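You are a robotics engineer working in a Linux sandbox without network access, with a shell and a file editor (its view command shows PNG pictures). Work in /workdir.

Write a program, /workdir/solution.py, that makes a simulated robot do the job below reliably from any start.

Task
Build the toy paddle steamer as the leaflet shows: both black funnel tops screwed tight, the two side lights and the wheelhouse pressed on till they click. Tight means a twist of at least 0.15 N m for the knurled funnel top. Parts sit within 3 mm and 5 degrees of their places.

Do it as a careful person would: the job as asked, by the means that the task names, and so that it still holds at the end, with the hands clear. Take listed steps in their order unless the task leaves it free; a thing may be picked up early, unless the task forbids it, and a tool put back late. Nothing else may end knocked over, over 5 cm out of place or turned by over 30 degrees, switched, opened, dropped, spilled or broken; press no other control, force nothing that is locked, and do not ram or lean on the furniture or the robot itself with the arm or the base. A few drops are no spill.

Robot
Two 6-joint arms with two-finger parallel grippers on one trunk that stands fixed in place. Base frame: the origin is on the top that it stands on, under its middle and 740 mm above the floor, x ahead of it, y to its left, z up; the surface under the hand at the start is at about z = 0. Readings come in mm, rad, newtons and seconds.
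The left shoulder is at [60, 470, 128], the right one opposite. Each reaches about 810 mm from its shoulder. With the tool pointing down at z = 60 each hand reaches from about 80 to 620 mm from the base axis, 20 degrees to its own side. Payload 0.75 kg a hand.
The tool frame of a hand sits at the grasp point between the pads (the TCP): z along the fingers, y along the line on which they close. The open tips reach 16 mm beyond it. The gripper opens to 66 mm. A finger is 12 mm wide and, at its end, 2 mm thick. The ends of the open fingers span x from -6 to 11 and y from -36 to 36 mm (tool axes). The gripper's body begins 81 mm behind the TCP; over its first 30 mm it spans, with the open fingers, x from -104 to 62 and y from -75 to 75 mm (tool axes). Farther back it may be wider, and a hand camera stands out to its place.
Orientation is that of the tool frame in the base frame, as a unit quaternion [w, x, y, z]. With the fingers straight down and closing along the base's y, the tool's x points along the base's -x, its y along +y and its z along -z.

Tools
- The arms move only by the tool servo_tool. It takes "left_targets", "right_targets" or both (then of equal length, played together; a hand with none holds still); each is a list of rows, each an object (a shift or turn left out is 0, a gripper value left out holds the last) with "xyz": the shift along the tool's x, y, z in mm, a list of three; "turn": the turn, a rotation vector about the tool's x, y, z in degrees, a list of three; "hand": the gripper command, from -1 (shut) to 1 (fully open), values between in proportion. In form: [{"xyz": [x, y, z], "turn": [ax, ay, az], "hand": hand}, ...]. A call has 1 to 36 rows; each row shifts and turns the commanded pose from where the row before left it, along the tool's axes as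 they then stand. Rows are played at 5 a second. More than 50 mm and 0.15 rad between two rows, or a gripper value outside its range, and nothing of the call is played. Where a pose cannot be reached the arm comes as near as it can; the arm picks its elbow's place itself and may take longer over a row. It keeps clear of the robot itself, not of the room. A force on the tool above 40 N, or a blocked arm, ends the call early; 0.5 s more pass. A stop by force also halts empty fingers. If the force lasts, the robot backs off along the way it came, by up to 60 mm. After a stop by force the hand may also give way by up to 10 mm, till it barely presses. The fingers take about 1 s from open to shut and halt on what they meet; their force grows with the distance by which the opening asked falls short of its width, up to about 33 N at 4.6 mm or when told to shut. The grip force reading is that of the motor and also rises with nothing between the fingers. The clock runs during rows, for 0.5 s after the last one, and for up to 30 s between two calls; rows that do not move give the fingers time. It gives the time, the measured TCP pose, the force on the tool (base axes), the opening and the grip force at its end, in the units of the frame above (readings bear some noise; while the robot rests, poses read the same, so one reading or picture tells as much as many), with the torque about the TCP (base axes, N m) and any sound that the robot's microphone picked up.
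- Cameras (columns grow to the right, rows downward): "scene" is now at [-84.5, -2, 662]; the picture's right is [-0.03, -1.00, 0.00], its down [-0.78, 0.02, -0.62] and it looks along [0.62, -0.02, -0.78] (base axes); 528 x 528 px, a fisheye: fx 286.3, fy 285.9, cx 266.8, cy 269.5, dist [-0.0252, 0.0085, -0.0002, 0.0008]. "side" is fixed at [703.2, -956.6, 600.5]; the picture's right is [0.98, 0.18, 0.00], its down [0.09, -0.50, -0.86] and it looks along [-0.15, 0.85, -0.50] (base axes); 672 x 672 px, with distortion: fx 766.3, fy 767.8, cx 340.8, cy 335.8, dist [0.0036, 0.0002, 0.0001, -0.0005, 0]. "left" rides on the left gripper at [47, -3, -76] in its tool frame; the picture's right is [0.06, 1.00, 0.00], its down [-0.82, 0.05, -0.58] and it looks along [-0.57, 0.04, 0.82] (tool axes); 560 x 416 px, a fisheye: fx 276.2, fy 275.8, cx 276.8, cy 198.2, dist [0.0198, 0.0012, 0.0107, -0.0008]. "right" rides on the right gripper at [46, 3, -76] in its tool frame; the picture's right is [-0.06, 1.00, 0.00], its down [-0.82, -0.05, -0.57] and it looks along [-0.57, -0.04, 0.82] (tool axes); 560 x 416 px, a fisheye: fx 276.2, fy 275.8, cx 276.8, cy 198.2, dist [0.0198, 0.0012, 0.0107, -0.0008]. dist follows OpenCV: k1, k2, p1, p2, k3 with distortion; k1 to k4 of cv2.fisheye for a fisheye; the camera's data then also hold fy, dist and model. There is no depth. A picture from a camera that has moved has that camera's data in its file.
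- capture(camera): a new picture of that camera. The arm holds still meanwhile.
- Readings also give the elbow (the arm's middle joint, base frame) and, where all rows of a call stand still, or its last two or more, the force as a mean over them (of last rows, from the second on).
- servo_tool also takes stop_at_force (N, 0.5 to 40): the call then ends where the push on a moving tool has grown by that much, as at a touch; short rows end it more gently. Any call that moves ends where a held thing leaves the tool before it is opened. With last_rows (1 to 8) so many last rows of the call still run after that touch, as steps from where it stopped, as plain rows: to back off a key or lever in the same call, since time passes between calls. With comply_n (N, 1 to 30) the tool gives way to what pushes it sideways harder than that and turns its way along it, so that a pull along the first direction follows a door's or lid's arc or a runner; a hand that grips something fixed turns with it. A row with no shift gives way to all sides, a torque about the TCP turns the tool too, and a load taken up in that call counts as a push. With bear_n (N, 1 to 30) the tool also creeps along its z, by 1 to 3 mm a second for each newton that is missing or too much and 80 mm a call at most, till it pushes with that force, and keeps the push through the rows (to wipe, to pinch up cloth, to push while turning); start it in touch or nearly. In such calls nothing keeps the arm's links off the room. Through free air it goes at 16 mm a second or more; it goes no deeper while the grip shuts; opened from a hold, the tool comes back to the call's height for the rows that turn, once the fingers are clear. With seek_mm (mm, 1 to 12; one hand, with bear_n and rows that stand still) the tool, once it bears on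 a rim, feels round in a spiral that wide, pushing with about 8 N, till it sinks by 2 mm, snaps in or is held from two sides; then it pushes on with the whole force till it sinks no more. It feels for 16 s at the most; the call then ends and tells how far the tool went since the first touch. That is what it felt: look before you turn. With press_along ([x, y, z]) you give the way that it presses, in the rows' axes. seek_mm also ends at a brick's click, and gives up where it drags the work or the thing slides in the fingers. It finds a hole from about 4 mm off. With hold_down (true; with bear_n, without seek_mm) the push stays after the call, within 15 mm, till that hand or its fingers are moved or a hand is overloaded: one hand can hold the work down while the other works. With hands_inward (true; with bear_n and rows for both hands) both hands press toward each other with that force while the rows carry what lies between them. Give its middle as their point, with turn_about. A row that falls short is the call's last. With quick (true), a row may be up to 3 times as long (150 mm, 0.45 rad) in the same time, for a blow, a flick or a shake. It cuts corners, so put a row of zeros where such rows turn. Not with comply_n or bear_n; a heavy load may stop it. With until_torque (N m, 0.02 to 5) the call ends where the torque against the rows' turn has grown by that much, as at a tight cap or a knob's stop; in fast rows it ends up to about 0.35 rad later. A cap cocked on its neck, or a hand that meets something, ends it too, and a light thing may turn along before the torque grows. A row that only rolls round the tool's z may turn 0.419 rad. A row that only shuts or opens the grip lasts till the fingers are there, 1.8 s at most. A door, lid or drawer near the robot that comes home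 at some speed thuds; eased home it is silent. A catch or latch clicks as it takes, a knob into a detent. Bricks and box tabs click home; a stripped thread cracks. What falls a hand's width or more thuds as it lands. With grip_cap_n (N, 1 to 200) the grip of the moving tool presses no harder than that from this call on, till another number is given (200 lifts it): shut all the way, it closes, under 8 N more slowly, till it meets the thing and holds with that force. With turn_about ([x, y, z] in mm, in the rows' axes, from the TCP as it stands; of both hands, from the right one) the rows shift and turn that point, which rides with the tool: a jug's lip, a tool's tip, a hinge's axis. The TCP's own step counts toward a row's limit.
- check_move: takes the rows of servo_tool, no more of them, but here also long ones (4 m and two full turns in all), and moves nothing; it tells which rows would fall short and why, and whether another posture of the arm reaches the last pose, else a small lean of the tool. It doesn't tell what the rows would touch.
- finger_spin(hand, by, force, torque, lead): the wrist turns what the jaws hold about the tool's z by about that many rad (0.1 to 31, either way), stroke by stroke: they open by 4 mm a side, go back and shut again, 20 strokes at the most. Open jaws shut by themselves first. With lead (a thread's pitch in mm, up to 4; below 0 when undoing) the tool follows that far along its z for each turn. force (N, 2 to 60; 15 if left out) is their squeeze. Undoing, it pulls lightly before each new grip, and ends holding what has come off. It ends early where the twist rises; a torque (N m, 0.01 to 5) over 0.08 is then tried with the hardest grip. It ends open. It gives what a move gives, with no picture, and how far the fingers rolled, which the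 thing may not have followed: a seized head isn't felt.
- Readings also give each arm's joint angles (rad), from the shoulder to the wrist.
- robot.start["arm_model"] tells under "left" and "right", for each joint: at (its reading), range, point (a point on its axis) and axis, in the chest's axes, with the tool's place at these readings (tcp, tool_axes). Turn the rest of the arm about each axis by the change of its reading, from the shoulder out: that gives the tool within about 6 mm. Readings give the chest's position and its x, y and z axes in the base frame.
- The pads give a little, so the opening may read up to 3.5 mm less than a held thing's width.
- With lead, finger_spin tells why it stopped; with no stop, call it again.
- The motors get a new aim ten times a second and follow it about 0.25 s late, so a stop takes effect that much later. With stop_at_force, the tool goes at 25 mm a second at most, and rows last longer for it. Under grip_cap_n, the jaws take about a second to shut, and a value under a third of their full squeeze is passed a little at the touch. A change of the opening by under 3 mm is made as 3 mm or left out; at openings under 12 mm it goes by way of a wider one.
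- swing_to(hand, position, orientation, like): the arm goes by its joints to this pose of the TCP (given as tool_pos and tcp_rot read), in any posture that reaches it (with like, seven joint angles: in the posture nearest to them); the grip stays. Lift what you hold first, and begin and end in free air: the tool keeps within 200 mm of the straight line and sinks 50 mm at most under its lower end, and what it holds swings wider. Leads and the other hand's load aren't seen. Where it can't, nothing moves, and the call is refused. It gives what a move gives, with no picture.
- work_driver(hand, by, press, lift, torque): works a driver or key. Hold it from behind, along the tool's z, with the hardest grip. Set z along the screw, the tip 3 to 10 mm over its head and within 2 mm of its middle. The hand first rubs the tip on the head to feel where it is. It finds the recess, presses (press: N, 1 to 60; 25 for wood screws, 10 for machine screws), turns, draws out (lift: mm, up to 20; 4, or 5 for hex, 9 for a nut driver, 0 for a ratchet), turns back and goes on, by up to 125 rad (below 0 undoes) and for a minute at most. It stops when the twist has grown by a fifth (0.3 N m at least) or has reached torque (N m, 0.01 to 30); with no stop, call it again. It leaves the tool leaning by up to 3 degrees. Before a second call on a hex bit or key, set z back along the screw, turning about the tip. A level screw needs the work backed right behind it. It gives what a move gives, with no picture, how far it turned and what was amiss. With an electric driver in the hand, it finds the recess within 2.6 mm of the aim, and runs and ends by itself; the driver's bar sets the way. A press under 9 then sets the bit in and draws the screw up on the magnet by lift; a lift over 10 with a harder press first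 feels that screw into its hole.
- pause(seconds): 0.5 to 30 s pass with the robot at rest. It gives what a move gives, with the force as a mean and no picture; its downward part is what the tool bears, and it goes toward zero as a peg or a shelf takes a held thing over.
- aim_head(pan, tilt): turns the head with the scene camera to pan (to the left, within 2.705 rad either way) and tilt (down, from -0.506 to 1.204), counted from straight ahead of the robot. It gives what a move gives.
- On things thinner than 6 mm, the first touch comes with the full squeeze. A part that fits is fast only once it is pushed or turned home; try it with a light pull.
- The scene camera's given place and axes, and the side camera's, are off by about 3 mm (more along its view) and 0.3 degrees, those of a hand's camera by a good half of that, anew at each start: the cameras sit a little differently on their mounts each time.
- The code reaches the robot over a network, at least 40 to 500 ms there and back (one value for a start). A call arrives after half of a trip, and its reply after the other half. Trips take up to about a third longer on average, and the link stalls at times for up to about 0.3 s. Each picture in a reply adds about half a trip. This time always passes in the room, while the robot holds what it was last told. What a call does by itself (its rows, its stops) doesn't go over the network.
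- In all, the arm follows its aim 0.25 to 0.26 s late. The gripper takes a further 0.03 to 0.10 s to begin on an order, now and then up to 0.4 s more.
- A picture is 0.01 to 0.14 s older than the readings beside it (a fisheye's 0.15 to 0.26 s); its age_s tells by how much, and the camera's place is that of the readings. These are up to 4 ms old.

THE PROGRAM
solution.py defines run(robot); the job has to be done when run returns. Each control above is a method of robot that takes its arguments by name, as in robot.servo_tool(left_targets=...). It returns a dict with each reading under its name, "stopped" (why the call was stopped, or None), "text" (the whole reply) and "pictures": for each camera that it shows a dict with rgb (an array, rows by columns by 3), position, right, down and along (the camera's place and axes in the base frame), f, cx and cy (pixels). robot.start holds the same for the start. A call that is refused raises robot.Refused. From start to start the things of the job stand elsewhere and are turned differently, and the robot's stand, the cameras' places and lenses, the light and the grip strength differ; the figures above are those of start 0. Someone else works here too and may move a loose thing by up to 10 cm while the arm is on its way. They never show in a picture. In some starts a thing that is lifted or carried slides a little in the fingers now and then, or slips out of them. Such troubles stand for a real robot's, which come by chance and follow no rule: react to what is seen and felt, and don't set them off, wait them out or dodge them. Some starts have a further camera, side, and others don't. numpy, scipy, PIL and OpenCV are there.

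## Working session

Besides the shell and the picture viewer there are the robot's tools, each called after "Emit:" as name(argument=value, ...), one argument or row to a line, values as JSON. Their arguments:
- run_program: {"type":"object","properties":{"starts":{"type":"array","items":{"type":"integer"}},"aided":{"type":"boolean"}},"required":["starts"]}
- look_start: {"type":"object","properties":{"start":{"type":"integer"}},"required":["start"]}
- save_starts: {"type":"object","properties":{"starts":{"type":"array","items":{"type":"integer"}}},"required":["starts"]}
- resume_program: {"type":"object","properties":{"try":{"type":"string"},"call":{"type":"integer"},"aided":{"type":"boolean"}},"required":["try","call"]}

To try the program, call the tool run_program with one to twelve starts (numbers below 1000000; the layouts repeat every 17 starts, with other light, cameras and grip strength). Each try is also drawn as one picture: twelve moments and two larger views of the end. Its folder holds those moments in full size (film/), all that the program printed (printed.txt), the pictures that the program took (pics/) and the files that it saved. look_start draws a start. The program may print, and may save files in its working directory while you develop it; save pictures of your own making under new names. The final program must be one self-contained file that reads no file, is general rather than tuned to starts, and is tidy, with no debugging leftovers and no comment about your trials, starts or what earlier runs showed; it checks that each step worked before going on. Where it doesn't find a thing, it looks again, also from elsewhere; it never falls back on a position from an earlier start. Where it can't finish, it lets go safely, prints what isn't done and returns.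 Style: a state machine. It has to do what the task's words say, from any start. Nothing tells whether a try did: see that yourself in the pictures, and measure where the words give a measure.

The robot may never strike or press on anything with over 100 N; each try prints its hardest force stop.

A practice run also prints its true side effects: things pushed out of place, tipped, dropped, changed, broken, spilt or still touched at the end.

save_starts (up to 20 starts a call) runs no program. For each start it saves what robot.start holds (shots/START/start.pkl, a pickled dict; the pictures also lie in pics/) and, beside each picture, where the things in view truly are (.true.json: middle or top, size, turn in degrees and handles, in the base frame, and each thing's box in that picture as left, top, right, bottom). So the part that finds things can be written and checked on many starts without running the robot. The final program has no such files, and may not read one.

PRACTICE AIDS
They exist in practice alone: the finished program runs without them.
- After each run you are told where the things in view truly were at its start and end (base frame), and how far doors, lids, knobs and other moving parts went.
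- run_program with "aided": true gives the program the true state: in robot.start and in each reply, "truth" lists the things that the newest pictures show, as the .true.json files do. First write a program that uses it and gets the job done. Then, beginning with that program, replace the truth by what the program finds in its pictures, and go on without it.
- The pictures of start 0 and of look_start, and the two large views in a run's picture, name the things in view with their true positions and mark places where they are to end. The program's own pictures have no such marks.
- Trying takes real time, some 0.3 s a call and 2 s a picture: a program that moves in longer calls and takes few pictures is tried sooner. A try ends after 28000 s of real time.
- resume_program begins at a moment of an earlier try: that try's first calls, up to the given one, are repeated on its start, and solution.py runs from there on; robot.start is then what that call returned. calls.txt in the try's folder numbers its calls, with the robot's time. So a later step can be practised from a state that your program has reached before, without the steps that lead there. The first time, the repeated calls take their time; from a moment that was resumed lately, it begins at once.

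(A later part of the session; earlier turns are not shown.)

Emit:
run_program(
  starts=[17,18,20,21,22,23,24,25,26,28,29,30],
)

```text
start 17: the program ran to its end; ended at 1650 s after 1437 calls; force stops 0; side effects: none; picture: runs/021_start17/film.png
truly, at the start (base frame, mm): steamer hull middle [524.0, -23.0, 68.0], turned 143.0 degrees; toy boiler middle [532.0, -278.0, 25.0], turned 90.0 degrees; paddle wheel middle [627.0, -280.0, 27.0], turned 90.0 degrees; steamer deck middle [432.0, -399.0, 27.0], turned 85.0 degrees; steamer cabin middle [626.0, -412.0, 21.0], turned 90.0 degrees; cabin roof middle [531.0, -401.0, 21.0], turned 90.0 degrees; steamer funnel middle [458.0, 233.0, 24.0], turned 90.0 degrees; steamer funnel middle [389.0, 209.0, 20.0], turned 140.0 degrees; life ring middle [576.0, 241.0, 9.0], turned 177.0 degrees; flag mast middle [458.0, 357.0, 54.0], turned 90.0 degrees; toy captain middle [486.0, 177.0, 19.0], turned -132.0 degrees; toy sailor middle [524.0, 225.0, 23.0], turned -68.0 degrees; knurled funnel top middle [631.0, 244.0, 12.0], turned 57.0 degrees; knurled funnel top middle [534.0, 306.0, 12.0], turned -166.0 degrees; red side light middle [615.0, 361.0, 12.0], turned 22.0 degrees; green side light middle [581.0, 357.0, 12.0], turned 153.0 degrees
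truly, at the end (base frame, mm): steamer hull middle [433.0, 120.0, 75.0], turned 52.0 degrees; toy boiler middle [425.0, 110.0, 47.0], turned -122.0 degrees; paddle wheel middle [346.0, 10.0, 29.0], turned 51.0 degrees; steamer deck middle [448.0, 140.0, 57.0], turned 52.0 degrees; steamer cabin middle [438.0, 126.0, 67.0], turned 52.0 degrees; cabin roof middle [437.0, 123.0, 93.0], turned 52.0 degrees; steamer funnel middle [442.0, 128.0, 112.0], turned 91.0 degrees; steamer funnel middle [350.0, 281.0, 20.0], turned 76.0 degrees; life ring middle [509.0, 220.0, 61.0], turned -176.0 degrees; flag mast middle [509.0, 216.0, 106.0], turned 54.0 degrees; toy captain middle [491.0, 194.0, 74.0], turned 162.0 degrees; toy sailor middle [382.0, 54.0, 64.0], turned 83.0 degrees; knurled funnel top middle [441.0, 126.0, 140.0], turned -107.0 degrees; knurled funnel top middle [407.0, 82.0, 137.0], turned -169.0 degrees; red side light middle [428.0, 180.0, 58.0], turned -14.0 degrees; green side light middle [491.0, 131.0, 54.0], turned 86.0 degrees
setback 475 insert aft funnel the part does not go in
setback 563 insert aft funnel the part does not go in
setback 582 take aft funnel the thing is not where it was
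setback 706 insert aft funnel the part does not go in
skip aft funnel
setback 822 insert fore funnel the part does not go in
setback 1320 insert life ring the boat is not where it was
t 1650 calls 1437 pics 226 real 4825 left 0

start 18: the program ran to its end; ended at 1436 s after 1014 calls; force stops 0; side effects: none; picture: runs/021_start18/film.png
truly, at the start (base frame, mm): steamer hull middle [524.0, -70.0, 68.0], turned -157.0 degrees; toy boiler middle [537.0, -270.0, 25.0], turned 90.0 degrees; paddle wheel middle [632.0, -272.0, 27.0], turned 90.0 degrees; steamer deck middle [363.0, -365.0, 24.0], turned -62.0 degrees; steamer cabin middle [632.0, -393.0, 21.0], turned -76.0 degrees; cabin roof middle [537.0, -393.0, 21.0], turned 90.0 degrees; steamer funnel middle [457.0, 287.0, 24.0], turned -179.0 degrees; steamer funnel middle [374.0, 185.0, 20.0], turned -7.0 degrees; life ring middle [602.0, 356.0, 9.0], turned -40.0 degrees; flag mast middle [458.0, 357.0, 54.0], turned 90.0 degrees; toy captain middle [593.0, 255.0, 23.0], turned 121.0 degrees; toy sailor middle [562.0, 295.0, 23.0], turned 134.0 degrees; knurled funnel top middle [435.0, 156.0, 8.0], turned 50.0 degrees; knurled funnel top middle [657.0, 246.0, 12.0], turned 103.0 degrees; red side light middle [590.0, 180.0, 8.0], turned 100.0 degrees; green side light middle [481.0, 233.0, 12.0], turned 135.0 degrees
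truly, at the end (base frame, mm): steamer hull middle [348.0, 113.0, 68.0], turned 88.0 degrees; toy boiler middle [347.0, 98.0, 41.0], turned 34.0 degrees; paddle wheel middle [344.0, -30.0, 29.0], turned 89.0 degrees; steamer deck middle [349.0, 136.0, 48.0], turned 88.0 degrees; steamer cabin middle [348.0, 119.0, 59.0], turned 88.0 degrees; cabin roof middle [348.0, 119.0, 85.0], turned 88.0 degrees; steamer funnel middle [348.0, 127.0, 104.0], turned -97.0 degrees; steamer funnel middle [346.0, 70.0, 104.0], turned -116.0 degrees; life ring middle [352.0, 236.0, 47.0], turned -90.0 degrees; flag mast middle [351.0, 237.0, 92.0], turned 91.0 degrees; toy captain middle [352.0, 206.0, 61.0], turned 55.0 degrees; toy sailor middle [346.0, 30.0, 61.0], turned 60.0 degrees; knurled funnel top middle [348.0, 126.0, 132.0], turned 22.0 degrees; knurled funnel top middle [477.0, 456.0, 8.0], turned -146.0 degrees; red side light middle [309.0, 157.0, 46.0], turned -1.0 degrees; green side light middle [389.0, 154.0, 46.0], turned 85.0 degrees
setback 608 take aft top the thing is not where it was
skip aft top
setback 695 take fore top the thing is not where it was
t 1436 calls 1014 pics 188 real 3133 left 0

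start 20: the program ran to its end; ended at 1448 s after 1115 calls; force stops 0; side effects: none; picture: runs/021_start20/film.png
truly, at the start (base frame, mm): steamer hull middle [528.0, -37.0, 68.0], turned -169.0 degrees; toy boiler middle [547.0, -259.0, 25.0], turned 88.0 degrees; paddle wheel middle [642.0, -265.0, 27.0], turned 88.0 degrees; steamer deck middle [368.0, -374.0, 24.0], turned -129.0 degrees; steamer cabin middle [637.0, -396.0, 21.0], turned 88.0 degrees; cabin roof middle [552.0, -438.0, 22.0], turned 100.0 degrees; steamer funnel middle [441.0, 250.0, 24.0], turned 58.0 degrees; steamer funnel middle [342.0, 197.0, 20.0], turned 151.0 degrees; life ring middle [642.0, 357.0, 9.0], turned 90.0 degrees; flag mast middle [458.0, 357.0, 54.0], turned 90.0 degrees; toy captain middle [566.0, 219.0, 23.0], turned -103.0 degrees; toy sailor middle [533.0, 362.0, 23.0], turned -101.0 degrees; knurled funnel top middle [498.0, 215.0, 12.0], turned 131.0 degrees; knurled funnel top middle [519.0, 295.0, 12.0], turned 90.0 degrees; red side light middle [642.0, 233.0, 16.0], turned 90.0 degrees; green side light middle [592.0, 175.0, 8.0], turned -138.0 degrees
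truly, at the end (base frame, mm): steamer hull middle [364.0, 136.0, 68.0], turned 93.0 degrees; toy boiler middle [365.0, 121.0, 41.0], turned 124.0 degrees; paddle wheel middle [371.0, -7.0, 29.0], turned 93.0 degrees; steamer deck middle [363.0, 160.0, 48.0], turned 93.0 degrees; steamer cabin middle [364.0, 142.0, 59.0], turned 93.0 degrees; cabin roof middle [364.0, 143.0, 85.0], turned 93.0 degrees; steamer funnel middle [366.0, 94.0, 104.0], turned 12.0 degrees; steamer funnel middle [364.0, 149.0, 104.0], turned 141.0 degrees; life ring middle [359.0, 261.0, 47.0], turned 50.0 degrees; flag mast middle [359.0, 261.0, 92.0], turned 96.0 degrees; toy captain middle [360.0, 229.0, 61.0], turned -139.0 degrees; toy sailor middle [367.0, 52.0, 61.0], turned 1.0 degrees; knurled funnel top middle [364.0, 149.0, 131.0], turned 162.0 degrees; knurled funnel top middle [366.0, 93.0, 131.0], turned 28.0 degrees; red side light middle [322.0, 177.0, 46.0], turned 49.0 degrees; green side light middle [402.0, 180.0, 46.0], turned 14.0 degrees
setback 79 take boiler the thing is not where it was
setback 520 insert aft funnel the part does not go in
setback 594 insert aft funnel the part does not go in
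t 1448 calls 1115 pics 183 real 3430 left 0

start 21: the program ran to its end; ended at 1243 s after 762 calls; force stops 0; side effects: none; picture: runs/021_start21/film.png
truly, at the start (base frame, mm): steamer hull middle [530.0, -45.0, 68.0], turned -43.0 degrees; toy boiler middle [537.0, -270.0, 25.0], turned 90.0 degrees; paddle wheel middle [632.0, -272.0, 27.0], turned 90.0 degrees; steamer deck middle [373.0, -397.0, 23.0], turned 100.0 degrees; steamer cabin middle [632.0, -404.0, 21.0], turned 90.0 degrees; cabin roof middle [537.0, -393.0, 21.0], turned 90.0 degrees; steamer funnel middle [355.0, 210.0, 20.0], turned 153.0 degrees; steamer funnel middle [458.0, 223.0, 24.0], turned -18.0 degrees; life ring middle [642.0, 357.0, 9.0], turned 90.0 degrees; flag mast middle [458.0, 357.0, 54.0], turned 90.0 degrees; toy captain middle [571.0, 286.0, 23.0], turned -130.0 degrees; toy sailor middle [580.0, 178.0, 19.0], turned 154.0 degrees; knurled funnel top middle [508.0, 248.0, 12.0], turned 57.0 degrees; knurled funnel top middle [620.0, 310.0, 12.0], turned 171.0 degrees; red side light middle [504.0, 185.0, 8.0], turned -171.0 degrees; green side light middle [612.0, 271.0, 12.0], turned -95.0 degrees
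truly, at the end (base frame, mm): steamer hull middle [375.0, 146.0, 68.0], turned 100.0 degrees; toy boiler middle [379.0, 132.0, 41.0], turned -82.0 degrees; paddle wheel middle [402.0, 6.0, 29.0], turned 100.0 degrees; steamer deck middle [371.0, 169.0, 48.0], turned 101.0 degrees; steamer cabin middle [375.0, 152.0, 59.0], turned 101.0 degrees; cabin roof middle [374.0, 152.0, 85.0], turned 100.0 degrees; steamer funnel middle [373.0, 159.0, 104.0], turned 160.0 degrees; steamer funnel middle [383.0, 104.0, 104.0], turned -26.0 degrees; life ring middle [351.0, 268.0, 47.0], turned 78.0 degrees; flag mast middle [352.0, 269.0, 92.0], turned 104.0 degrees; toy captain middle [358.0, 238.0, 61.0], turned 174.0 degrees; toy sailor middle [391.0, 64.0, 61.0], turned 107.0 degrees; knurled funnel top middle [383.0, 104.0, 132.0], turned 37.0 degrees; knurled funnel top middle [373.0, 159.0, 132.0], turned 124.0 degrees; red side light middle [504.0, 186.0, 8.0], turned 97.0 degrees; green side light middle [407.0, 195.0, 46.0], turned 66.0 degrees
setback 165 take red light the thing is not where it was
setback 171 take red light the thing is not where it was
setback 177 take red light the thing is not where it was
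setback 183 take red light the thing is not where it was
setback 189 take red light the thing is not where it was
skip red light
t 1243 calls 762 pics 132 real 2895 left 0

start 22: the program ran to its end; ended at 931 s after 597 calls; force stops 0; side effects: none; picture: runs/021_start22/film.png
truly, at the start (base frame, mm): steamer hull middle [600.0, -97.0, 68.0], turned -68.0 degrees; toy boiler middle [534.0, -374.0, 25.0], turned 93.0 degrees; paddle wheel middle [629.0, -370.0, 27.0], turned 93.0 degrees; steamer deck middle [373.0, -488.0, 22.0], turned -82.0 degrees; steamer cabin middle [637.0, -502.0, 21.0], turned 93.0 degrees; cabin roof middle [542.0, -497.0, 21.0], turned 93.0 degrees; steamer funnel middle [409.0, 69.0, 20.0], turned 47.0 degrees; steamer funnel middle [458.0, 156.0, 24.0], turned -30.0 degrees; life ring middle [589.0, 263.0, 9.0], turned 15.0 degrees; flag mast middle [458.0, 257.0, 54.0], turned 90.0 degrees; toy captain middle [666.0, 177.0, 23.0], turned 170.0 degrees; toy sailor middle [562.0, 191.0, 23.0], turned -161.0 degrees; knurled funnel top middle [564.0, 127.0, 12.0], turned -89.0 degrees; knurled funnel top middle [519.0, 195.0, 12.0], turned 90.0 degrees; red side light middle [526.0, 144.0, 12.0], turned -150.0 degrees; green side light middle [643.0, 97.0, 17.0], turned 135.0 degrees
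truly, at the end (base frame, mm): steamer hull middle [376.0, -39.0, 68.0], turned 93.0 degrees; toy boiler middle [377.0, -54.0, 41.0], turned 156.0 degrees; paddle wheel middle [385.0, -181.0, 29.0], turned 92.0 degrees; steamer deck middle [373.0, -488.0, 22.0], turned -82.0 degrees; steamer cabin middle [637.0, -502.0, 21.0], turned 93.0 degrees; cabin roof middle [542.0, -497.0, 21.0], turned 93.0 degrees; steamer funnel middle [266.0, 35.0, 20.0], turned 3.0 degrees; steamer funnel middle [542.0, 43.0, 20.0], turned -142.0 degrees; life ring middle [292.0, 432.0, 9.0], turned 116.0 degrees; flag mast middle [266.0, 429.0, 54.0], turned 35.0 degrees; toy captain middle [251.0, 451.0, 14.0], turned 152.0 degrees; toy sailor middle [581.0, 63.0, 10.0], turned 66.0 degrees; knurled funnel top middle [321.0, 419.0, 12.0], turned -104.0 degrees; knurled funnel top middle [278.0, 405.0, 12.0], turned 102.0 degrees; red side light middle [374.0, 398.0, 12.0], turned -118.0 degrees; green side light middle [352.0, 197.0, 17.0], turned 107.0 degrees
setback 167 insert green light the boat is not where it was
setback 220 insert green light the boat is not where it was
setback 422 insert green light the part does not go in
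skip green light
Not done: red light, deck, cabin, roof, aft funnel, fore funnel, aft top, fore top, wheelhouse, sailor, captain, life ring, mast
t 930 calls 597 pics 116 real 2929 left 13

start 23: the program ran to its end; ended at 1150 s after 836 calls; force stops 0; side effects: none; picture: runs/021_start23/film.png
truly, at the start (base frame, mm): steamer hull middle [492.0, -16.0, 68.0], turned 11.0 degrees; toy boiler middle [552.0, -280.0, 25.0], turned 86.0 degrees; paddle wheel middle [647.0, -288.0, 27.0], turned 86.0 degrees; steamer deck middle [444.0, -343.0, 27.0], turned -99.0 degrees; steamer cabin middle [638.0, -420.0, 21.0], turned 86.0 degrees; cabin roof middle [544.0, -403.0, 21.0], turned 86.0 degrees; steamer funnel middle [370.0, 184.0, 20.0], turned -175.0 degrees; steamer funnel middle [379.0, 254.0, 20.0], turned -125.0 degrees; life ring middle [595.0, 309.0, 9.0], turned -180.0 degrees; flag mast middle [458.0, 357.0, 54.0], turned 90.0 degrees; toy captain middle [500.0, 364.0, 23.0], turned -122.0 degrees; toy sailor middle [590.0, 210.0, 23.0], turned -167.0 degrees; knurled funnel top middle [519.0, 233.0, 12.0], turned 90.0 degrees; knurled funnel top middle [546.0, 174.0, 8.0], turned 29.0 degrees; red side light middle [587.0, 258.0, 12.0], turned -3.0 degrees; green side light middle [665.0, 236.0, 12.0], turned 86.0 degrees
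truly, at the end (base frame, mm): steamer hull middle [383.0, 128.0, 68.0], turned 128.0 degrees; toy boiler middle [392.0, 116.0, 41.0], turned -175.0 degrees; paddle wheel middle [470.0, 14.0, 29.0], turned 128.0 degrees; steamer deck middle [370.0, 147.0, 48.0], turned 128.0 degrees; steamer cabin middle [379.0, 133.0, 59.0], turned 127.0 degrees; cabin roof middle [380.0, 133.0, 85.0], turned 128.0 degrees; steamer funnel middle [375.0, 139.0, 104.0], turned 105.0 degrees; steamer funnel middle [410.0, 94.0, 104.0], turned -161.0 degrees; life ring middle [308.0, 228.0, 47.0], turned 157.0 degrees; flag mast middle [308.0, 228.0, 92.0], turned 131.0 degrees; toy captain middle [327.0, 202.0, 61.0], turned -39.0 degrees; toy sailor middle [435.0, 62.0, 61.0], turned 158.0 degrees; knurled funnel top middle [410.0, 94.0, 131.0], turned 71.0 degrees; knurled funnel top middle [375.0, 138.0, 131.0], turned 67.0 degrees; red side light middle [326.0, 137.0, 46.0], turned 19.0 degrees; green side light middle [390.0, 186.0, 46.0], turned 125.0 degrees
setback 450 take fore funnel the thing is not where it was
t 1150 calls 836 pics 146 real 2723 left 0

start 24: the program ran to its end; ended at 1451 s after 942 calls; force stops 0; side effects: none; picture: runs/021_start24/film.png
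truly, at the start (base frame, mm): steamer hull middle [485.0, -34.0, 68.0], turned 86.0 degrees; toy boiler middle [537.0, -270.0, 25.0], turned 90.0 degrees; paddle wheel middle [632.0, -272.0, 27.0], turned 90.0 degrees; steamer deck middle [422.0, -356.0, 27.0], turned 68.0 degrees; steamer cabin middle [632.0, -404.0, 21.0], turned 90.0 degrees; cabin roof middle [537.0, -393.0, 21.0], turned 90.0 degrees; steamer funnel middle [453.0, 265.0, 24.0], turned -108.0 degrees; steamer funnel middle [368.0, 191.0, 20.0], turned 159.0 degrees; life ring middle [524.0, 177.0, 5.0], turned -20.0 degrees; flag mast middle [458.0, 357.0, 54.0], turned 90.0 degrees; toy captain middle [667.0, 359.0, 23.0], turned -148.0 degrees; toy sailor middle [585.0, 333.0, 23.0], turned 5.0 degrees; knurled funnel top middle [519.0, 233.0, 12.0], turned 90.0 degrees; knurled funnel top middle [633.0, 243.0, 12.0], turned 86.0 degrees; red side light middle [578.0, 291.0, 12.0], turned 47.0 degrees; green side light middle [524.0, 278.0, 12.0], turned -1.0 degrees
truly, at the end (base frame, mm): steamer hull middle [364.0, 91.0, 68.0], turned 84.0 degrees; toy boiler middle [363.0, 77.0, 41.0], turned -108.0 degrees; paddle wheel middle [349.0, -51.0, 29.0], turned 84.0 degrees; steamer deck middle [366.0, 113.0, 48.0], turned 84.0 degrees; steamer cabin middle [365.0, 97.0, 59.0], turned 84.0 degrees; cabin roof middle [364.0, 98.0, 85.0], turned 84.0 degrees; steamer funnel middle [365.0, 104.0, 104.0], turned -134.0 degrees; steamer funnel middle [359.0, 48.0, 104.0], turned 118.0 degrees; life ring middle [375.0, 213.0, 47.0], turned -21.0 degrees; flag mast middle [376.0, 214.0, 92.0], turned 87.0 degrees; toy captain middle [372.0, 183.0, 61.0], turned 135.0 degrees; toy sailor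 middle [355.0, 7.0, 61.0], turned -73.0 degrees; knurled funnel top middle [360.0, 48.0, 131.0], turned 74.0 degrees; knurled funnel top middle [366.0, 104.0, 131.0], turned -55.0 degrees; red side light middle [329.0, 137.0, 46.0], turned -19.0 degrees; green side light middle [408.0, 129.0, 46.0], turned -136.0 degrees
setback 415 insert aft funnel the part cannot be placed with this grip
setback 418 insert aft funnel the part cannot be placed with this grip
t 1451 calls 942 pics 159 real 3199 left 0

start 25: the program ran to its end; ended at 1642 s after 981 calls; force stops 0; side effects: none; picture: runs/021_start25/film.png
truly, at the start (base frame, mm): steamer hull middle [509.0, 52.0, 68.0], turned 30.0 degrees; toy boiler middle [549.0, -220.0, 25.0], turned 85.0 degrees; paddle wheel middle [644.0, -231.0, 27.0], turned 85.0 degrees; steamer deck middle [379.0, -287.0, 26.0], turned 17.0 degrees; steamer cabin middle [631.0, -363.0, 21.0], turned 85.0 degrees; cabin roof middle [538.0, -343.0, 21.0], turned 85.0 degrees; steamer funnel middle [445.0, 316.0, 24.0], turned -95.0 degrees; steamer funnel middle [409.0, 212.0, 20.0], turned 30.0 degrees; life ring middle [622.0, 379.0, 9.0], turned -92.0 degrees; flag mast middle [458.0, 407.0, 54.0], turned 90.0 degrees; toy captain middle [603.0, 331.0, 23.0], turned -169.0 degrees; toy sailor middle [581.0, 407.0, 23.0], turned 90.0 degrees; knurled funnel top middle [544.0, 264.0, 12.0], turned 143.0 degrees; knurled funnel top middle [509.0, 330.0, 12.0], turned -120.0 degrees; red side light middle [666.0, 323.0, 12.0], turned 174.0 degrees; green side light middle [557.0, 353.0, 12.0], turned 96.0 degrees
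truly, at the end (base frame, mm): steamer hull middle [377.0, 166.0, 68.0], turned 94.0 degrees; toy boiler middle [378.0, 151.0, 41.0], turned 131.0 degrees; paddle wheel middle [386.0, 23.0, 29.0], turned 94.0 degrees; steamer deck middle [376.0, 190.0, 48.0], turned 94.0 degrees; steamer cabin middle [377.0, 173.0, 59.0], turned 94.0 degrees; cabin roof middle [376.0, 172.0, 85.0], turned 94.0 degrees; steamer funnel middle [377.0, 179.0, 104.0], turned -113.0 degrees; steamer funnel middle [380.0, 123.0, 104.0], turned 105.0 degrees; life ring middle [370.0, 291.0, 47.0], turned -165.0 degrees; flag mast middle [370.0, 291.0, 92.0], turned 98.0 degrees; toy captain middle [372.0, 260.0, 61.0], turned 106.0 degrees; toy sailor middle [384.0, 83.0, 61.0], turned 47.0 degrees; knurled funnel top middle [376.0, 179.0, 131.0], turned 179.0 degrees; knurled funnel top middle [380.0, 123.0, 131.0], turned -174.0 degrees; red side light middle [334.0, 206.0, 46.0], turned 34.0 degrees; green side light middle [414.0, 211.0, 46.0], turned 129.0 degrees
setback 286 take deck stopped in row 4 (right hand): the held thing left the tool; the comma
t 1642 calls 981 pics 169 real 3667 left 0

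start 26: the program ran to its end; ended at 1303 s after 951 calls; force stops 0; side effects: none; picture: runs/021_start26/film.png
truly, at the start (base frame, mm): steamer hull middle [493.0, 121.0, 68.0], turned -19.0 degrees; toy boiler middle [543.0, -171.0, 25.0], turned 88.0 degrees; paddle wheel middle [638.0, -176.0, 27.0], turned 88.0 degrees; steamer deck middle [378.0, -290.0, 24.0], turned 99.0 degrees; steamer cabin middle [634.0, -308.0, 21.0], turned 88.0 degrees; cabin roof middle [539.0, -294.0, 21.0], turned 88.0 degrees; steamer funnel middle [396.0, 271.0, 20.0], turned 64.0 degrees; steamer funnel middle [444.0, 418.0, 24.0], turned 113.0 degrees; life ring middle [642.0, 457.0, 9.0], turned 90.0 degrees; flag mast middle [458.0, 457.0, 54.0], turned 90.0 degrees; toy captain middle [581.0, 333.0, 23.0], turned 90.0 degrees; toy sailor middle [601.0, 443.0, 23.0], turned 163.0 degrees; knurled funnel top middle [615.0, 381.0, 12.0], turned 31.0 degrees; knurled funnel top middle [523.0, 353.0, 12.0], turned 159.0 degrees; red side light middle [575.0, 283.0, 8.0], turned -10.0 degrees; green side light middle [657.0, 282.0, 8.0], turned -93.0 degrees
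truly, at the end (base frame, mm): steamer hull middle [350.0, 125.0, 68.0], turned 94.0 degrees; toy boiler middle [351.0, 109.0, 41.0], turned 143.0 degrees; paddle wheel middle [360.0, -19.0, 29.0], turned 94.0 degrees; steamer deck middle [349.0, 148.0, 48.0], turned 94.0 degrees; steamer cabin middle [350.0, 130.0, 59.0], turned 94.0 degrees; cabin roof middle [350.0, 131.0, 85.0], turned 94.0 degrees; steamer funnel middle [350.0, 137.0, 104.0], turned 11.0 degrees; steamer funnel middle [354.0, 82.0, 104.0], turned 21.0 degrees; life ring middle [342.0, 248.0, 47.0], turned 24.0 degrees; flag mast middle [342.0, 249.0, 92.0], turned 98.0 degrees; toy captain middle [344.0, 218.0, 61.0], turned 15.0 degrees; toy sailor middle [357.0, 41.0, 61.0], turned -101.0 degrees; knurled funnel top middle [349.0, 138.0, 132.0], turned -10.0 degrees; knurled funnel top middle [354.0, 82.0, 132.0], turned 116.0 degrees; red side light middle [307.0, 163.0, 46.0], turned 33.0 degrees; green side light middle [387.0, 169.0, 46.0], turned 76.0 degrees
setback 284 insert deck the part cannot be placed with this grip
setback 287 insert deck the part cannot be placed with this grip
t 1302 calls 951 pics 157 real 3129 left 0

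start 28: the program ran to its end; ended at 1326 s after 948 calls; force stops 0; side effects: none; picture: runs/021_start28/film.png
truly, at the start (base frame, mm): steamer hull middle [567.0, -39.0, 68.0], turned -25.0 degrees; toy boiler middle [545.0, -231.0, 25.0], turned 87.0 degrees; paddle wheel middle [640.0, -239.0, 27.0], turned 87.0 degrees; steamer deck middle [444.0, -307.0, 26.0], turned -91.0 degrees; steamer cabin middle [616.0, -375.0, 21.0], turned 73.0 degrees; cabin roof middle [538.0, -354.0, 21.0], turned 87.0 degrees; steamer funnel middle [439.0, 363.0, 24.0], turned 146.0 degrees; steamer funnel middle [380.0, 269.0, 20.0], turned 89.0 degrees; life ring middle [499.0, 398.0, 9.0], turned -76.0 degrees; flag mast middle [458.0, 407.0, 54.0], turned 90.0 degrees; toy captain middle [461.0, 295.0, 23.0], turned -113.0 degrees; toy sailor middle [610.0, 355.0, 23.0], turned 100.0 degrees; knurled funnel top middle [536.0, 226.0, 8.0], turned -57.0 degrees; knurled funnel top middle [511.0, 291.0, 12.0], turned 28.0 degrees; red side light middle [659.0, 289.0, 12.0], turned -14.0 degrees; green side light middle [629.0, 230.0, 8.0], turned 178.0 degrees
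truly, at the end (base frame, mm): steamer hull middle [352.0, 187.0, 68.0], turned 89.0 degrees; toy boiler middle [351.0, 172.0, 41.0], turned -126.0 degrees; paddle wheel middle [348.0, 44.0, 29.0], turned 89.0 degrees; steamer deck middle [352.0, 210.0, 48.0], turned 89.0 degrees; steamer cabin middle [352.0, 194.0, 59.0], turned 89.0 degrees; cabin roof middle [351.0, 193.0, 85.0], turned 89.0 degrees; steamer funnel middle [350.0, 144.0, 104.0], turned 90.0 degrees; steamer funnel middle [351.0, 200.0, 104.0], turned 17.0 degrees; life ring middle [354.0, 311.0, 47.0], turned -63.0 degrees; flag mast middle [354.0, 311.0, 92.0], turned 91.0 degrees; toy captain middle [353.0, 280.0, 61.0], turned 170.0 degrees; toy sailor middle [349.0, 103.0, 61.0], turned -170.0 degrees; knurled funnel top middle [352.0, 200.0, 131.0], turned -33.0 degrees; knurled funnel top middle [351.0, 144.0, 131.0], turned 0.0 degrees; red side light middle [313.0, 230.0, 46.0], turned -9.0 degrees; green side light middle [393.0, 228.0, 46.0], turned 60.0 degrees
setback 320 insert cabin stopped in row 1 (right hand): the held thing left the tool; the comma
t 1326 calls 948 pics 152 real 3121 left 0

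start 29: the program ran to its end; ended at 1176 s after 886 calls; force stops 0; side effects: none; picture: runs/021_start29/film.png
truly, at the start (base frame, mm): steamer hull middle [550.0, -28.0, 68.0], turned -112.0 degrees; toy boiler middle [540.0, -272.0, 25.0], turned 91.0 degrees; paddle wheel middle [635.0, -272.0, 27.0], turned 91.0 degrees; steamer deck middle [375.0, -358.0, 25.0], turned 148.0 degrees; steamer cabin middle [639.0, -404.0, 21.0], turned 91.0 degrees; cabin roof middle [546.0, -431.0, 20.0], turned -95.0 degrees; steamer funnel middle [324.0, 236.0, 20.0], turned 100.0 degrees; steamer funnel middle [459.0, 168.0, 20.0], turned -1.0 degrees; life ring middle [621.0, 175.0, 5.0], turned -164.0 degrees; flag mast middle [440.0, 361.0, 54.0], turned 90.0 degrees; toy captain middle [569.0, 306.0, 23.0], turned -55.0 degrees; toy sailor middle [520.0, 189.0, 19.0], turned 3.0 degrees; knurled funnel top middle [590.0, 245.0, 12.0], turned 56.0 degrees; knurled funnel top middle [613.0, 361.0, 12.0], turned 168.0 degrees; red side light middle [542.0, 229.0, 12.0], turned 33.0 degrees; green side light middle [624.0, 299.0, 16.0], turned 90.0 degrees
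truly, at the end (base frame, mm): steamer hull middle [341.0, 146.0, 68.0], turned 92.0 degrees; toy boiler middle [342.0, 131.0, 41.0], turned 155.0 degrees; paddle wheel middle [347.0, 3.0, 29.0], turned 92.0 degrees; steamer deck middle [340.0, 169.0, 48.0], turned 92.0 degrees; steamer cabin middle [342.0, 152.0, 59.0], turned 91.0 degrees; cabin roof middle [341.0, 152.0, 85.0], turned 91.0 degrees; steamer funnel middle [341.0, 159.0, 104.0], turned 80.0 degrees; steamer funnel middle [343.0, 103.0, 104.0], turned -39.0 degrees; life ring middle [336.0, 270.0, 47.0], turned -149.0 degrees; flag mast middle [336.0, 270.0, 92.0], turned 96.0 degrees; toy captain middle [338.0, 239.0, 61.0], turned -136.0 degrees; toy sailor middle [344.0, 62.0, 61.0], turned 28.0 degrees; knurled funnel top middle [342.0, 103.0, 131.0], turned 21.0 degrees; knurled funnel top middle [341.0, 159.0, 131.0], turned 95.0 degrees; red side light middle [300.0, 187.0, 46.0], turned 90.0 degrees; green side light middle [380.0, 190.0, 46.0], turned 7.0 degrees
setback 438 insert aft funnel the boat is not where it was
t 1176 calls 886 pics 146 real 2946 left 0

start 30: the program ran to its end; ended at 631 s after 353 calls; force stops 0; side effects: none; picture: runs/021_start30/film.png
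truly, at the start (base frame, mm): steamer hull middle [469.0, -45.0, 68.0], turned -99.0 degrees; toy boiler middle [546.0, -318.0, 25.0], turned 86.0 degrees; paddle wheel middle [640.0, -326.0, 27.0], turned 86.0 degrees; steamer deck middle [448.0, -399.0, 26.0], turned 86.0 degrees; steamer cabin middle [632.0, -458.0, 21.0], turned 86.0 degrees; cabin roof middle [538.0, -440.0, 21.0], turned 86.0 degrees; steamer funnel middle [453.0, 163.0, 24.0], turned 88.0 degrees; steamer funnel middle [458.0, 245.0, 24.0], turned 90.0 degrees; life ring middle [659.0, 249.0, 9.0], turned -59.0 degrees; flag mast middle [458.0, 307.0, 54.0], turned 90.0 degrees; toy captain middle [586.0, 125.0, 19.0], turned 64.0 degrees; toy sailor middle [620.0, 312.0, 23.0], turned 12.0 degrees; knurled funnel top middle [502.0, 165.0, 12.0], turned 106.0 degrees; knurled funnel top middle [519.0, 245.0, 12.0], turned 90.0 degrees; red side light middle [593.0, 176.0, 12.0], turned -109.0 degrees; green side light middle [588.0, 238.0, 12.0], turned 132.0 degrees
truly, at the end (base frame, mm): steamer hull middle [450.0, -103.0, 68.0], turned 118.0 degrees; toy boiler middle [457.0, -115.0, 41.0], turned 177.0 degrees; paddle wheel middle [516.0, -230.0, 29.0], turned 118.0 degrees; steamer deck middle [448.0, -399.0, 26.0], turned 86.0 degrees; steamer cabin middle [632.0, -458.0, 21.0], turned 86.0 degrees; cabin roof middle [538.0, -440.0, 21.0], turned 86.0 degrees; steamer funnel middle [453.0, 163.0, 24.0], turned 88.0 degrees; steamer funnel middle [458.0, 245.0, 24.0], turned 90.0 degrees; life ring middle [659.0, 249.0, 9.0], turned -59.0 degrees; flag mast middle [458.0, 307.0, 54.0], turned 90.0 degrees; toy captain middle [586.0, 125.0, 19.0], turned 64.0 degrees; toy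 sailor middle [620.0, 312.0, 23.0], turned 12.0 degrees; knurled funnel top middle [502.0, 165.0, 12.0], turned 106.0 degrees; knurled funnel top middle [519.0, 245.0, 12.0], turned 90.0 degrees; red side light middle [592.0, 176.0, 12.0], turned 162.0 degrees; green side light middle [352.0, -16.0, 12.0], turned 63.0 degrees
setback 151 take green light the thing is not where it was
Not done: green light, red light, deck, cabin, roof, aft funnel, fore funnel, aft top, fore top, wheelhouse, sailor, captain, life ring, mast
t 631 calls 353 pics 78 real 1262 left 14
```

```bash
cd /workdir; cat > w/lg.sh <<'E'
#!/bin/bash
# lg.sh RUN from to [all]
f=/workdir/runs/$1/dev.txt
if [ "$4" = all ]; then awk -F'[][ ]' -v a=$2 -v b=$3 '$2>=a && $2<=b' $f | cut -c1-${5:-170}
else awk -F'[][ ]' -v a=$2 -v b=$3 '$2>=a && $2<=b' $f | grep -v "   slide\|   travel\|   fingers\|   roll\|   push\|settled" | cut -c1-${4:-170}; fi
E
chmod +x w/lg.sh; w/lg.sh 021_start17 0 480 | grep -v "look v\|VERIFY\|RELEASE\|INSPECT\|CHOOSE"
```

```text
[0 0] SURVEY boiler try 0.0 h -20.4 [0. 0. 0.]
[2 5]     fix_aim
[4 11]     fix_aim
[30 54]   course (13, [array([537., -33., 143.]), array([405.,  27., 101.])]) cost now 67.5 0.4s
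[30 54] TOW boiler try 1.0 h -16.4 [536.6 -33.1 143. ]
[30 54]   towing hull right cost 2.0 lean 30 griptilt 30 w 9.1 at [514. -18.  60.] stop None (13, [array([537., -33., 143.]), array([405.,  27., 101.])])
[48 85]   course None cost now 10.6 0.4s
[51 90]   plan boiler right cost 2.2 lean 20 griptilt 20 w 28.0 at [ 531. -272.   46.] stop None 0.6s
[51 90] TAKE boiler try 1.0 h -16.7 [404.6  28.  101.5]
[62 103] INSERT boiler try 1.0 h 8.5 [404.5  28.  101.5]
[76 122]   lower from 12.6 to 0.0 True h -0.5 xy [-0.  1.]
[80 126]   seated True [ 0.6 -0.   0.2] 0.2
[80 126]   course None cost now 10.3 0.4s
[83 132]   plan paddle wheel right cost 1.0 lean 9 griptilt 80 w 46.0 at [ 628. -283.   30.] stop None 0.3s
[83 132] TAKE paddle wheel try 1.0 h -1.9 [404.5  28.  101.4]
[95 144] INSERT paddle wheel try 1.0 h 23.6 [404.6  28.  101.4]
[106 157]   lower from 30.0 to 0.0 True h 0.2 xy [ 0.1 -0.7]
[110 161]   seated True [ 0.2  0.3 -1.1] 178.9
[110 161]   course None cost now 11.0 0.4s
[114 168]   plan green light left cost 12.3 lean 9 griptilt 80 w 16.0 at [587. 354.  24.] stop (array([530.,   0.,   0.]), array([0., 0., 1.])) 6.3s
[114 168] TAKE green light try 1.0 h -21.6 [404.3  27.9 101.4]
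[123 184] SET_DOWN green light try 1.0 h 2.1 [404.4  27.7 101.4]
[133 198]   course (8, [array([409.,  31., 100.]), array([349., -17.,  82.])]) cost now 13.7 1.1s
[133 198] TOW green light try 2.0 h -33.8 [409.1  30.9  99.9]
[133 198]   towing hull left cost 1.2 lean 10 griptilt 10 w 9.1 at [406.  57. 106.] stop None (8, [array([409.,  31., 100.]), array([349., -17.,  82.])])
[149 224]   course None cost now 4.6 0.8s
[152 228]   plan green light left cost 3.2 lean 31 griptilt 30 w 16.0 at [528.   3.  23.] stop None 0.2s
[152 228] TAKE green light try 2.0 h -32.9 [347.6 -17.1  81.2]
[161 238] INSERT green light try 2.0 h -7.9 [347.6 -17.1  81.2]
[173 251]   lower from 9.0 to 6.0 True h 6.6 xy [ 1.1 -0.3]
[173 251] PRESS green light try 2.0 h 6.6 [347.5 -17.1  81.2]
[177 255]    !! servo_tool None ['heard: snap']
[182 260]   course None cost now 4.4 0.8s
[185 265]   plan red light left cost 8.0 lean 40 griptilt 50 w 16.0 at [615. 359.  24.] stop (array([470., 460.,   0.]), array([0., 0., 1.])) 6.7s
[185 265] TAKE red light try 1.0 h -21.5 [347.4 -17.2  81.1]
[194 282] SET_DOWN red light try 1.0 h 5.2 [347.4 -17.4  81.1]
[203 295]   course None cost now 4.7 0.8s
[206 300]   plan red light left cost 0.8 lean 1 griptilt 0 w 16.0 at [474. 458.  23.] stop None 0.3s
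[206 300] TAKE red light try 2.0 h -33.1 [346.2 -17.8  81.3]
[215 310] INSERT red light try 2.0 h -10.5 [346.3 -17.7  81.3]
[225 322]   lower from 9.0 to 6.0 False h 9.0 xy [ 0.8 -0.9]
[236 330]   lower from 9.0 to 6.0 True h 6.4 xy [0.4 0.4]
[236 330] PRESS red light try 2.0 h 6.4 [346.2 -17.3  81.3]
[239 333]    !! servo_tool None ['heard: snap']
[244 338]   course None cost now 4.2 0.8s
[248 346]   plan deck right cost 2.6 lean 9 griptilt 10 w 58.4 at [ 429. -422.   32.] stop None 0.6s
[248 346] TAKE deck try 1.0 h -20.7 [347.  -18.4  81.1]
[257 358] INSERT deck try 1.0 h 31.3 [346.8 -18.2  81.1]
[259 363]   peek [-19.8   3.1  -0.   -0.    0.  -51.3]
[273 377]   lower from 100.9 to 8.0 False h 89.9 xy [0.1 2.3]
[284 388]   lower from 89.9 to 8.0 True h 7.8 xy [-0.3  1. ]
[288 392]   seated True [ 0.2  0.4 -0.2] 0.4
[288 392]   course None cost now 4.1 0.9s
[291 400]   plan cabin right cost 1.0 lean 10 griptilt 10 w 46.4 at [ 625. -419.   39.] stop None 0.2s
[291 400] TAKE cabin try 1.0 h -38.4 [346.3 -17.3  81.2]
[300 411] INSERT cabin try 1.0 h -13.9 [346.3 -17.3  81.2]
[302 417]   peek [-59.3   9.2  -0.1   0.    0.   -0. ]
[320 436]   lower from 92.8 to 0.0 True h 0.2 xy [0.3 0.5]
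[324 440]   seated True [0.2 0.1 0.7] 0.3
[324 440]   course None cost now 3.9 0.8s
[327 446]   plan roof right cost 1.2 lean 10 griptilt 10 w 56.0 at [ 530. -407.   30.] stop None 0.4s
[327 446] TAKE roof try 1.0 h -64.8 [346.2 -17.4  81.2]
[337 459] INSERT roof try 1.0 h -42.3 [346.4 -17.3  81.2]
[339 465]   peek [39.5 -6.1  0.1  0.   0.  -0. ]
[356 481]   lower from 58.3 to 0.0 True h 0.1 xy [-0.5  0.1]
[360 485]   seated True [-0.4  0.3 -0.2] 0.1
[360 485]   course (18, [array([346., -17.,  81.]), array([430., 127.,  39.])]) cost now 37.3 0.8s
[360 485] TOW aft funnel try 1.0 h -84.8 [346.  -17.5  81.2]
[360 485]   towing hull left cost 1.8 lean 20 griptilt 20 w 9.1 at [350.  10. 106.] stop None (18, [array([346., -17.,  81.]), array([430., 127.,  39.])])
[381 525]   FLIPPED fore top
[381 525]   course None cost now 2.8 0.8s
[384 529]   FLIPPED aft top
[384 529]   plan aft funnel left cost 0.6 lean 0 griptilt 0 w 23.6 at [395. 211.  36.] stop None 0.3s
[384 529] TAKE aft funnel try 1.0 h -84.9 [436.1 122.6  38.8]
[393 542] INSERT aft funnel try 1.0 h -62.2 [435.9 123.   39. ]
[405 556]   lower from 51.0 to 0.0 False h 55.0 xy [-0.7 -0.2]
[412 562]   lower from 51.0 to 0.0 False h 55.0 xy [-0.4 -0. ]
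[419 568]   lower from 51.0 to 0.0 False h 54.8 xy [ 0.6 -0.3]
[427 574]   lower from 51.0 to 0.0 False h 54.6 xy [-0.6 -0.7]
[436 582]   lower from 51.0 to 0.0 False h 54.5 xy [-0.8  0.9]
[447 591]   lower from 51.0 to 0.0 False h 54.7 xy [ 0.7 -0.8]
[459 600]   lower from 51.0 to 0.0 False h 54.6 xy [ 0.7 -0.8]
[466 606]   lower from 51.0 to 0.0 False h 54.4 xy [-2.3  0.2]
[474 613]   lower from 51.0 to 0.0 False h 54.3 xy [-1.8  0.2]
[475 614] SETBACK the part does not go in
[475 614] RECOVER aft funnel try 1.0 h 54.5 [434.8 128.5  40.7]
[478 617] INSERT aft funnel try 2.0 h 68.7 [434.9 128.4  40.7]
```

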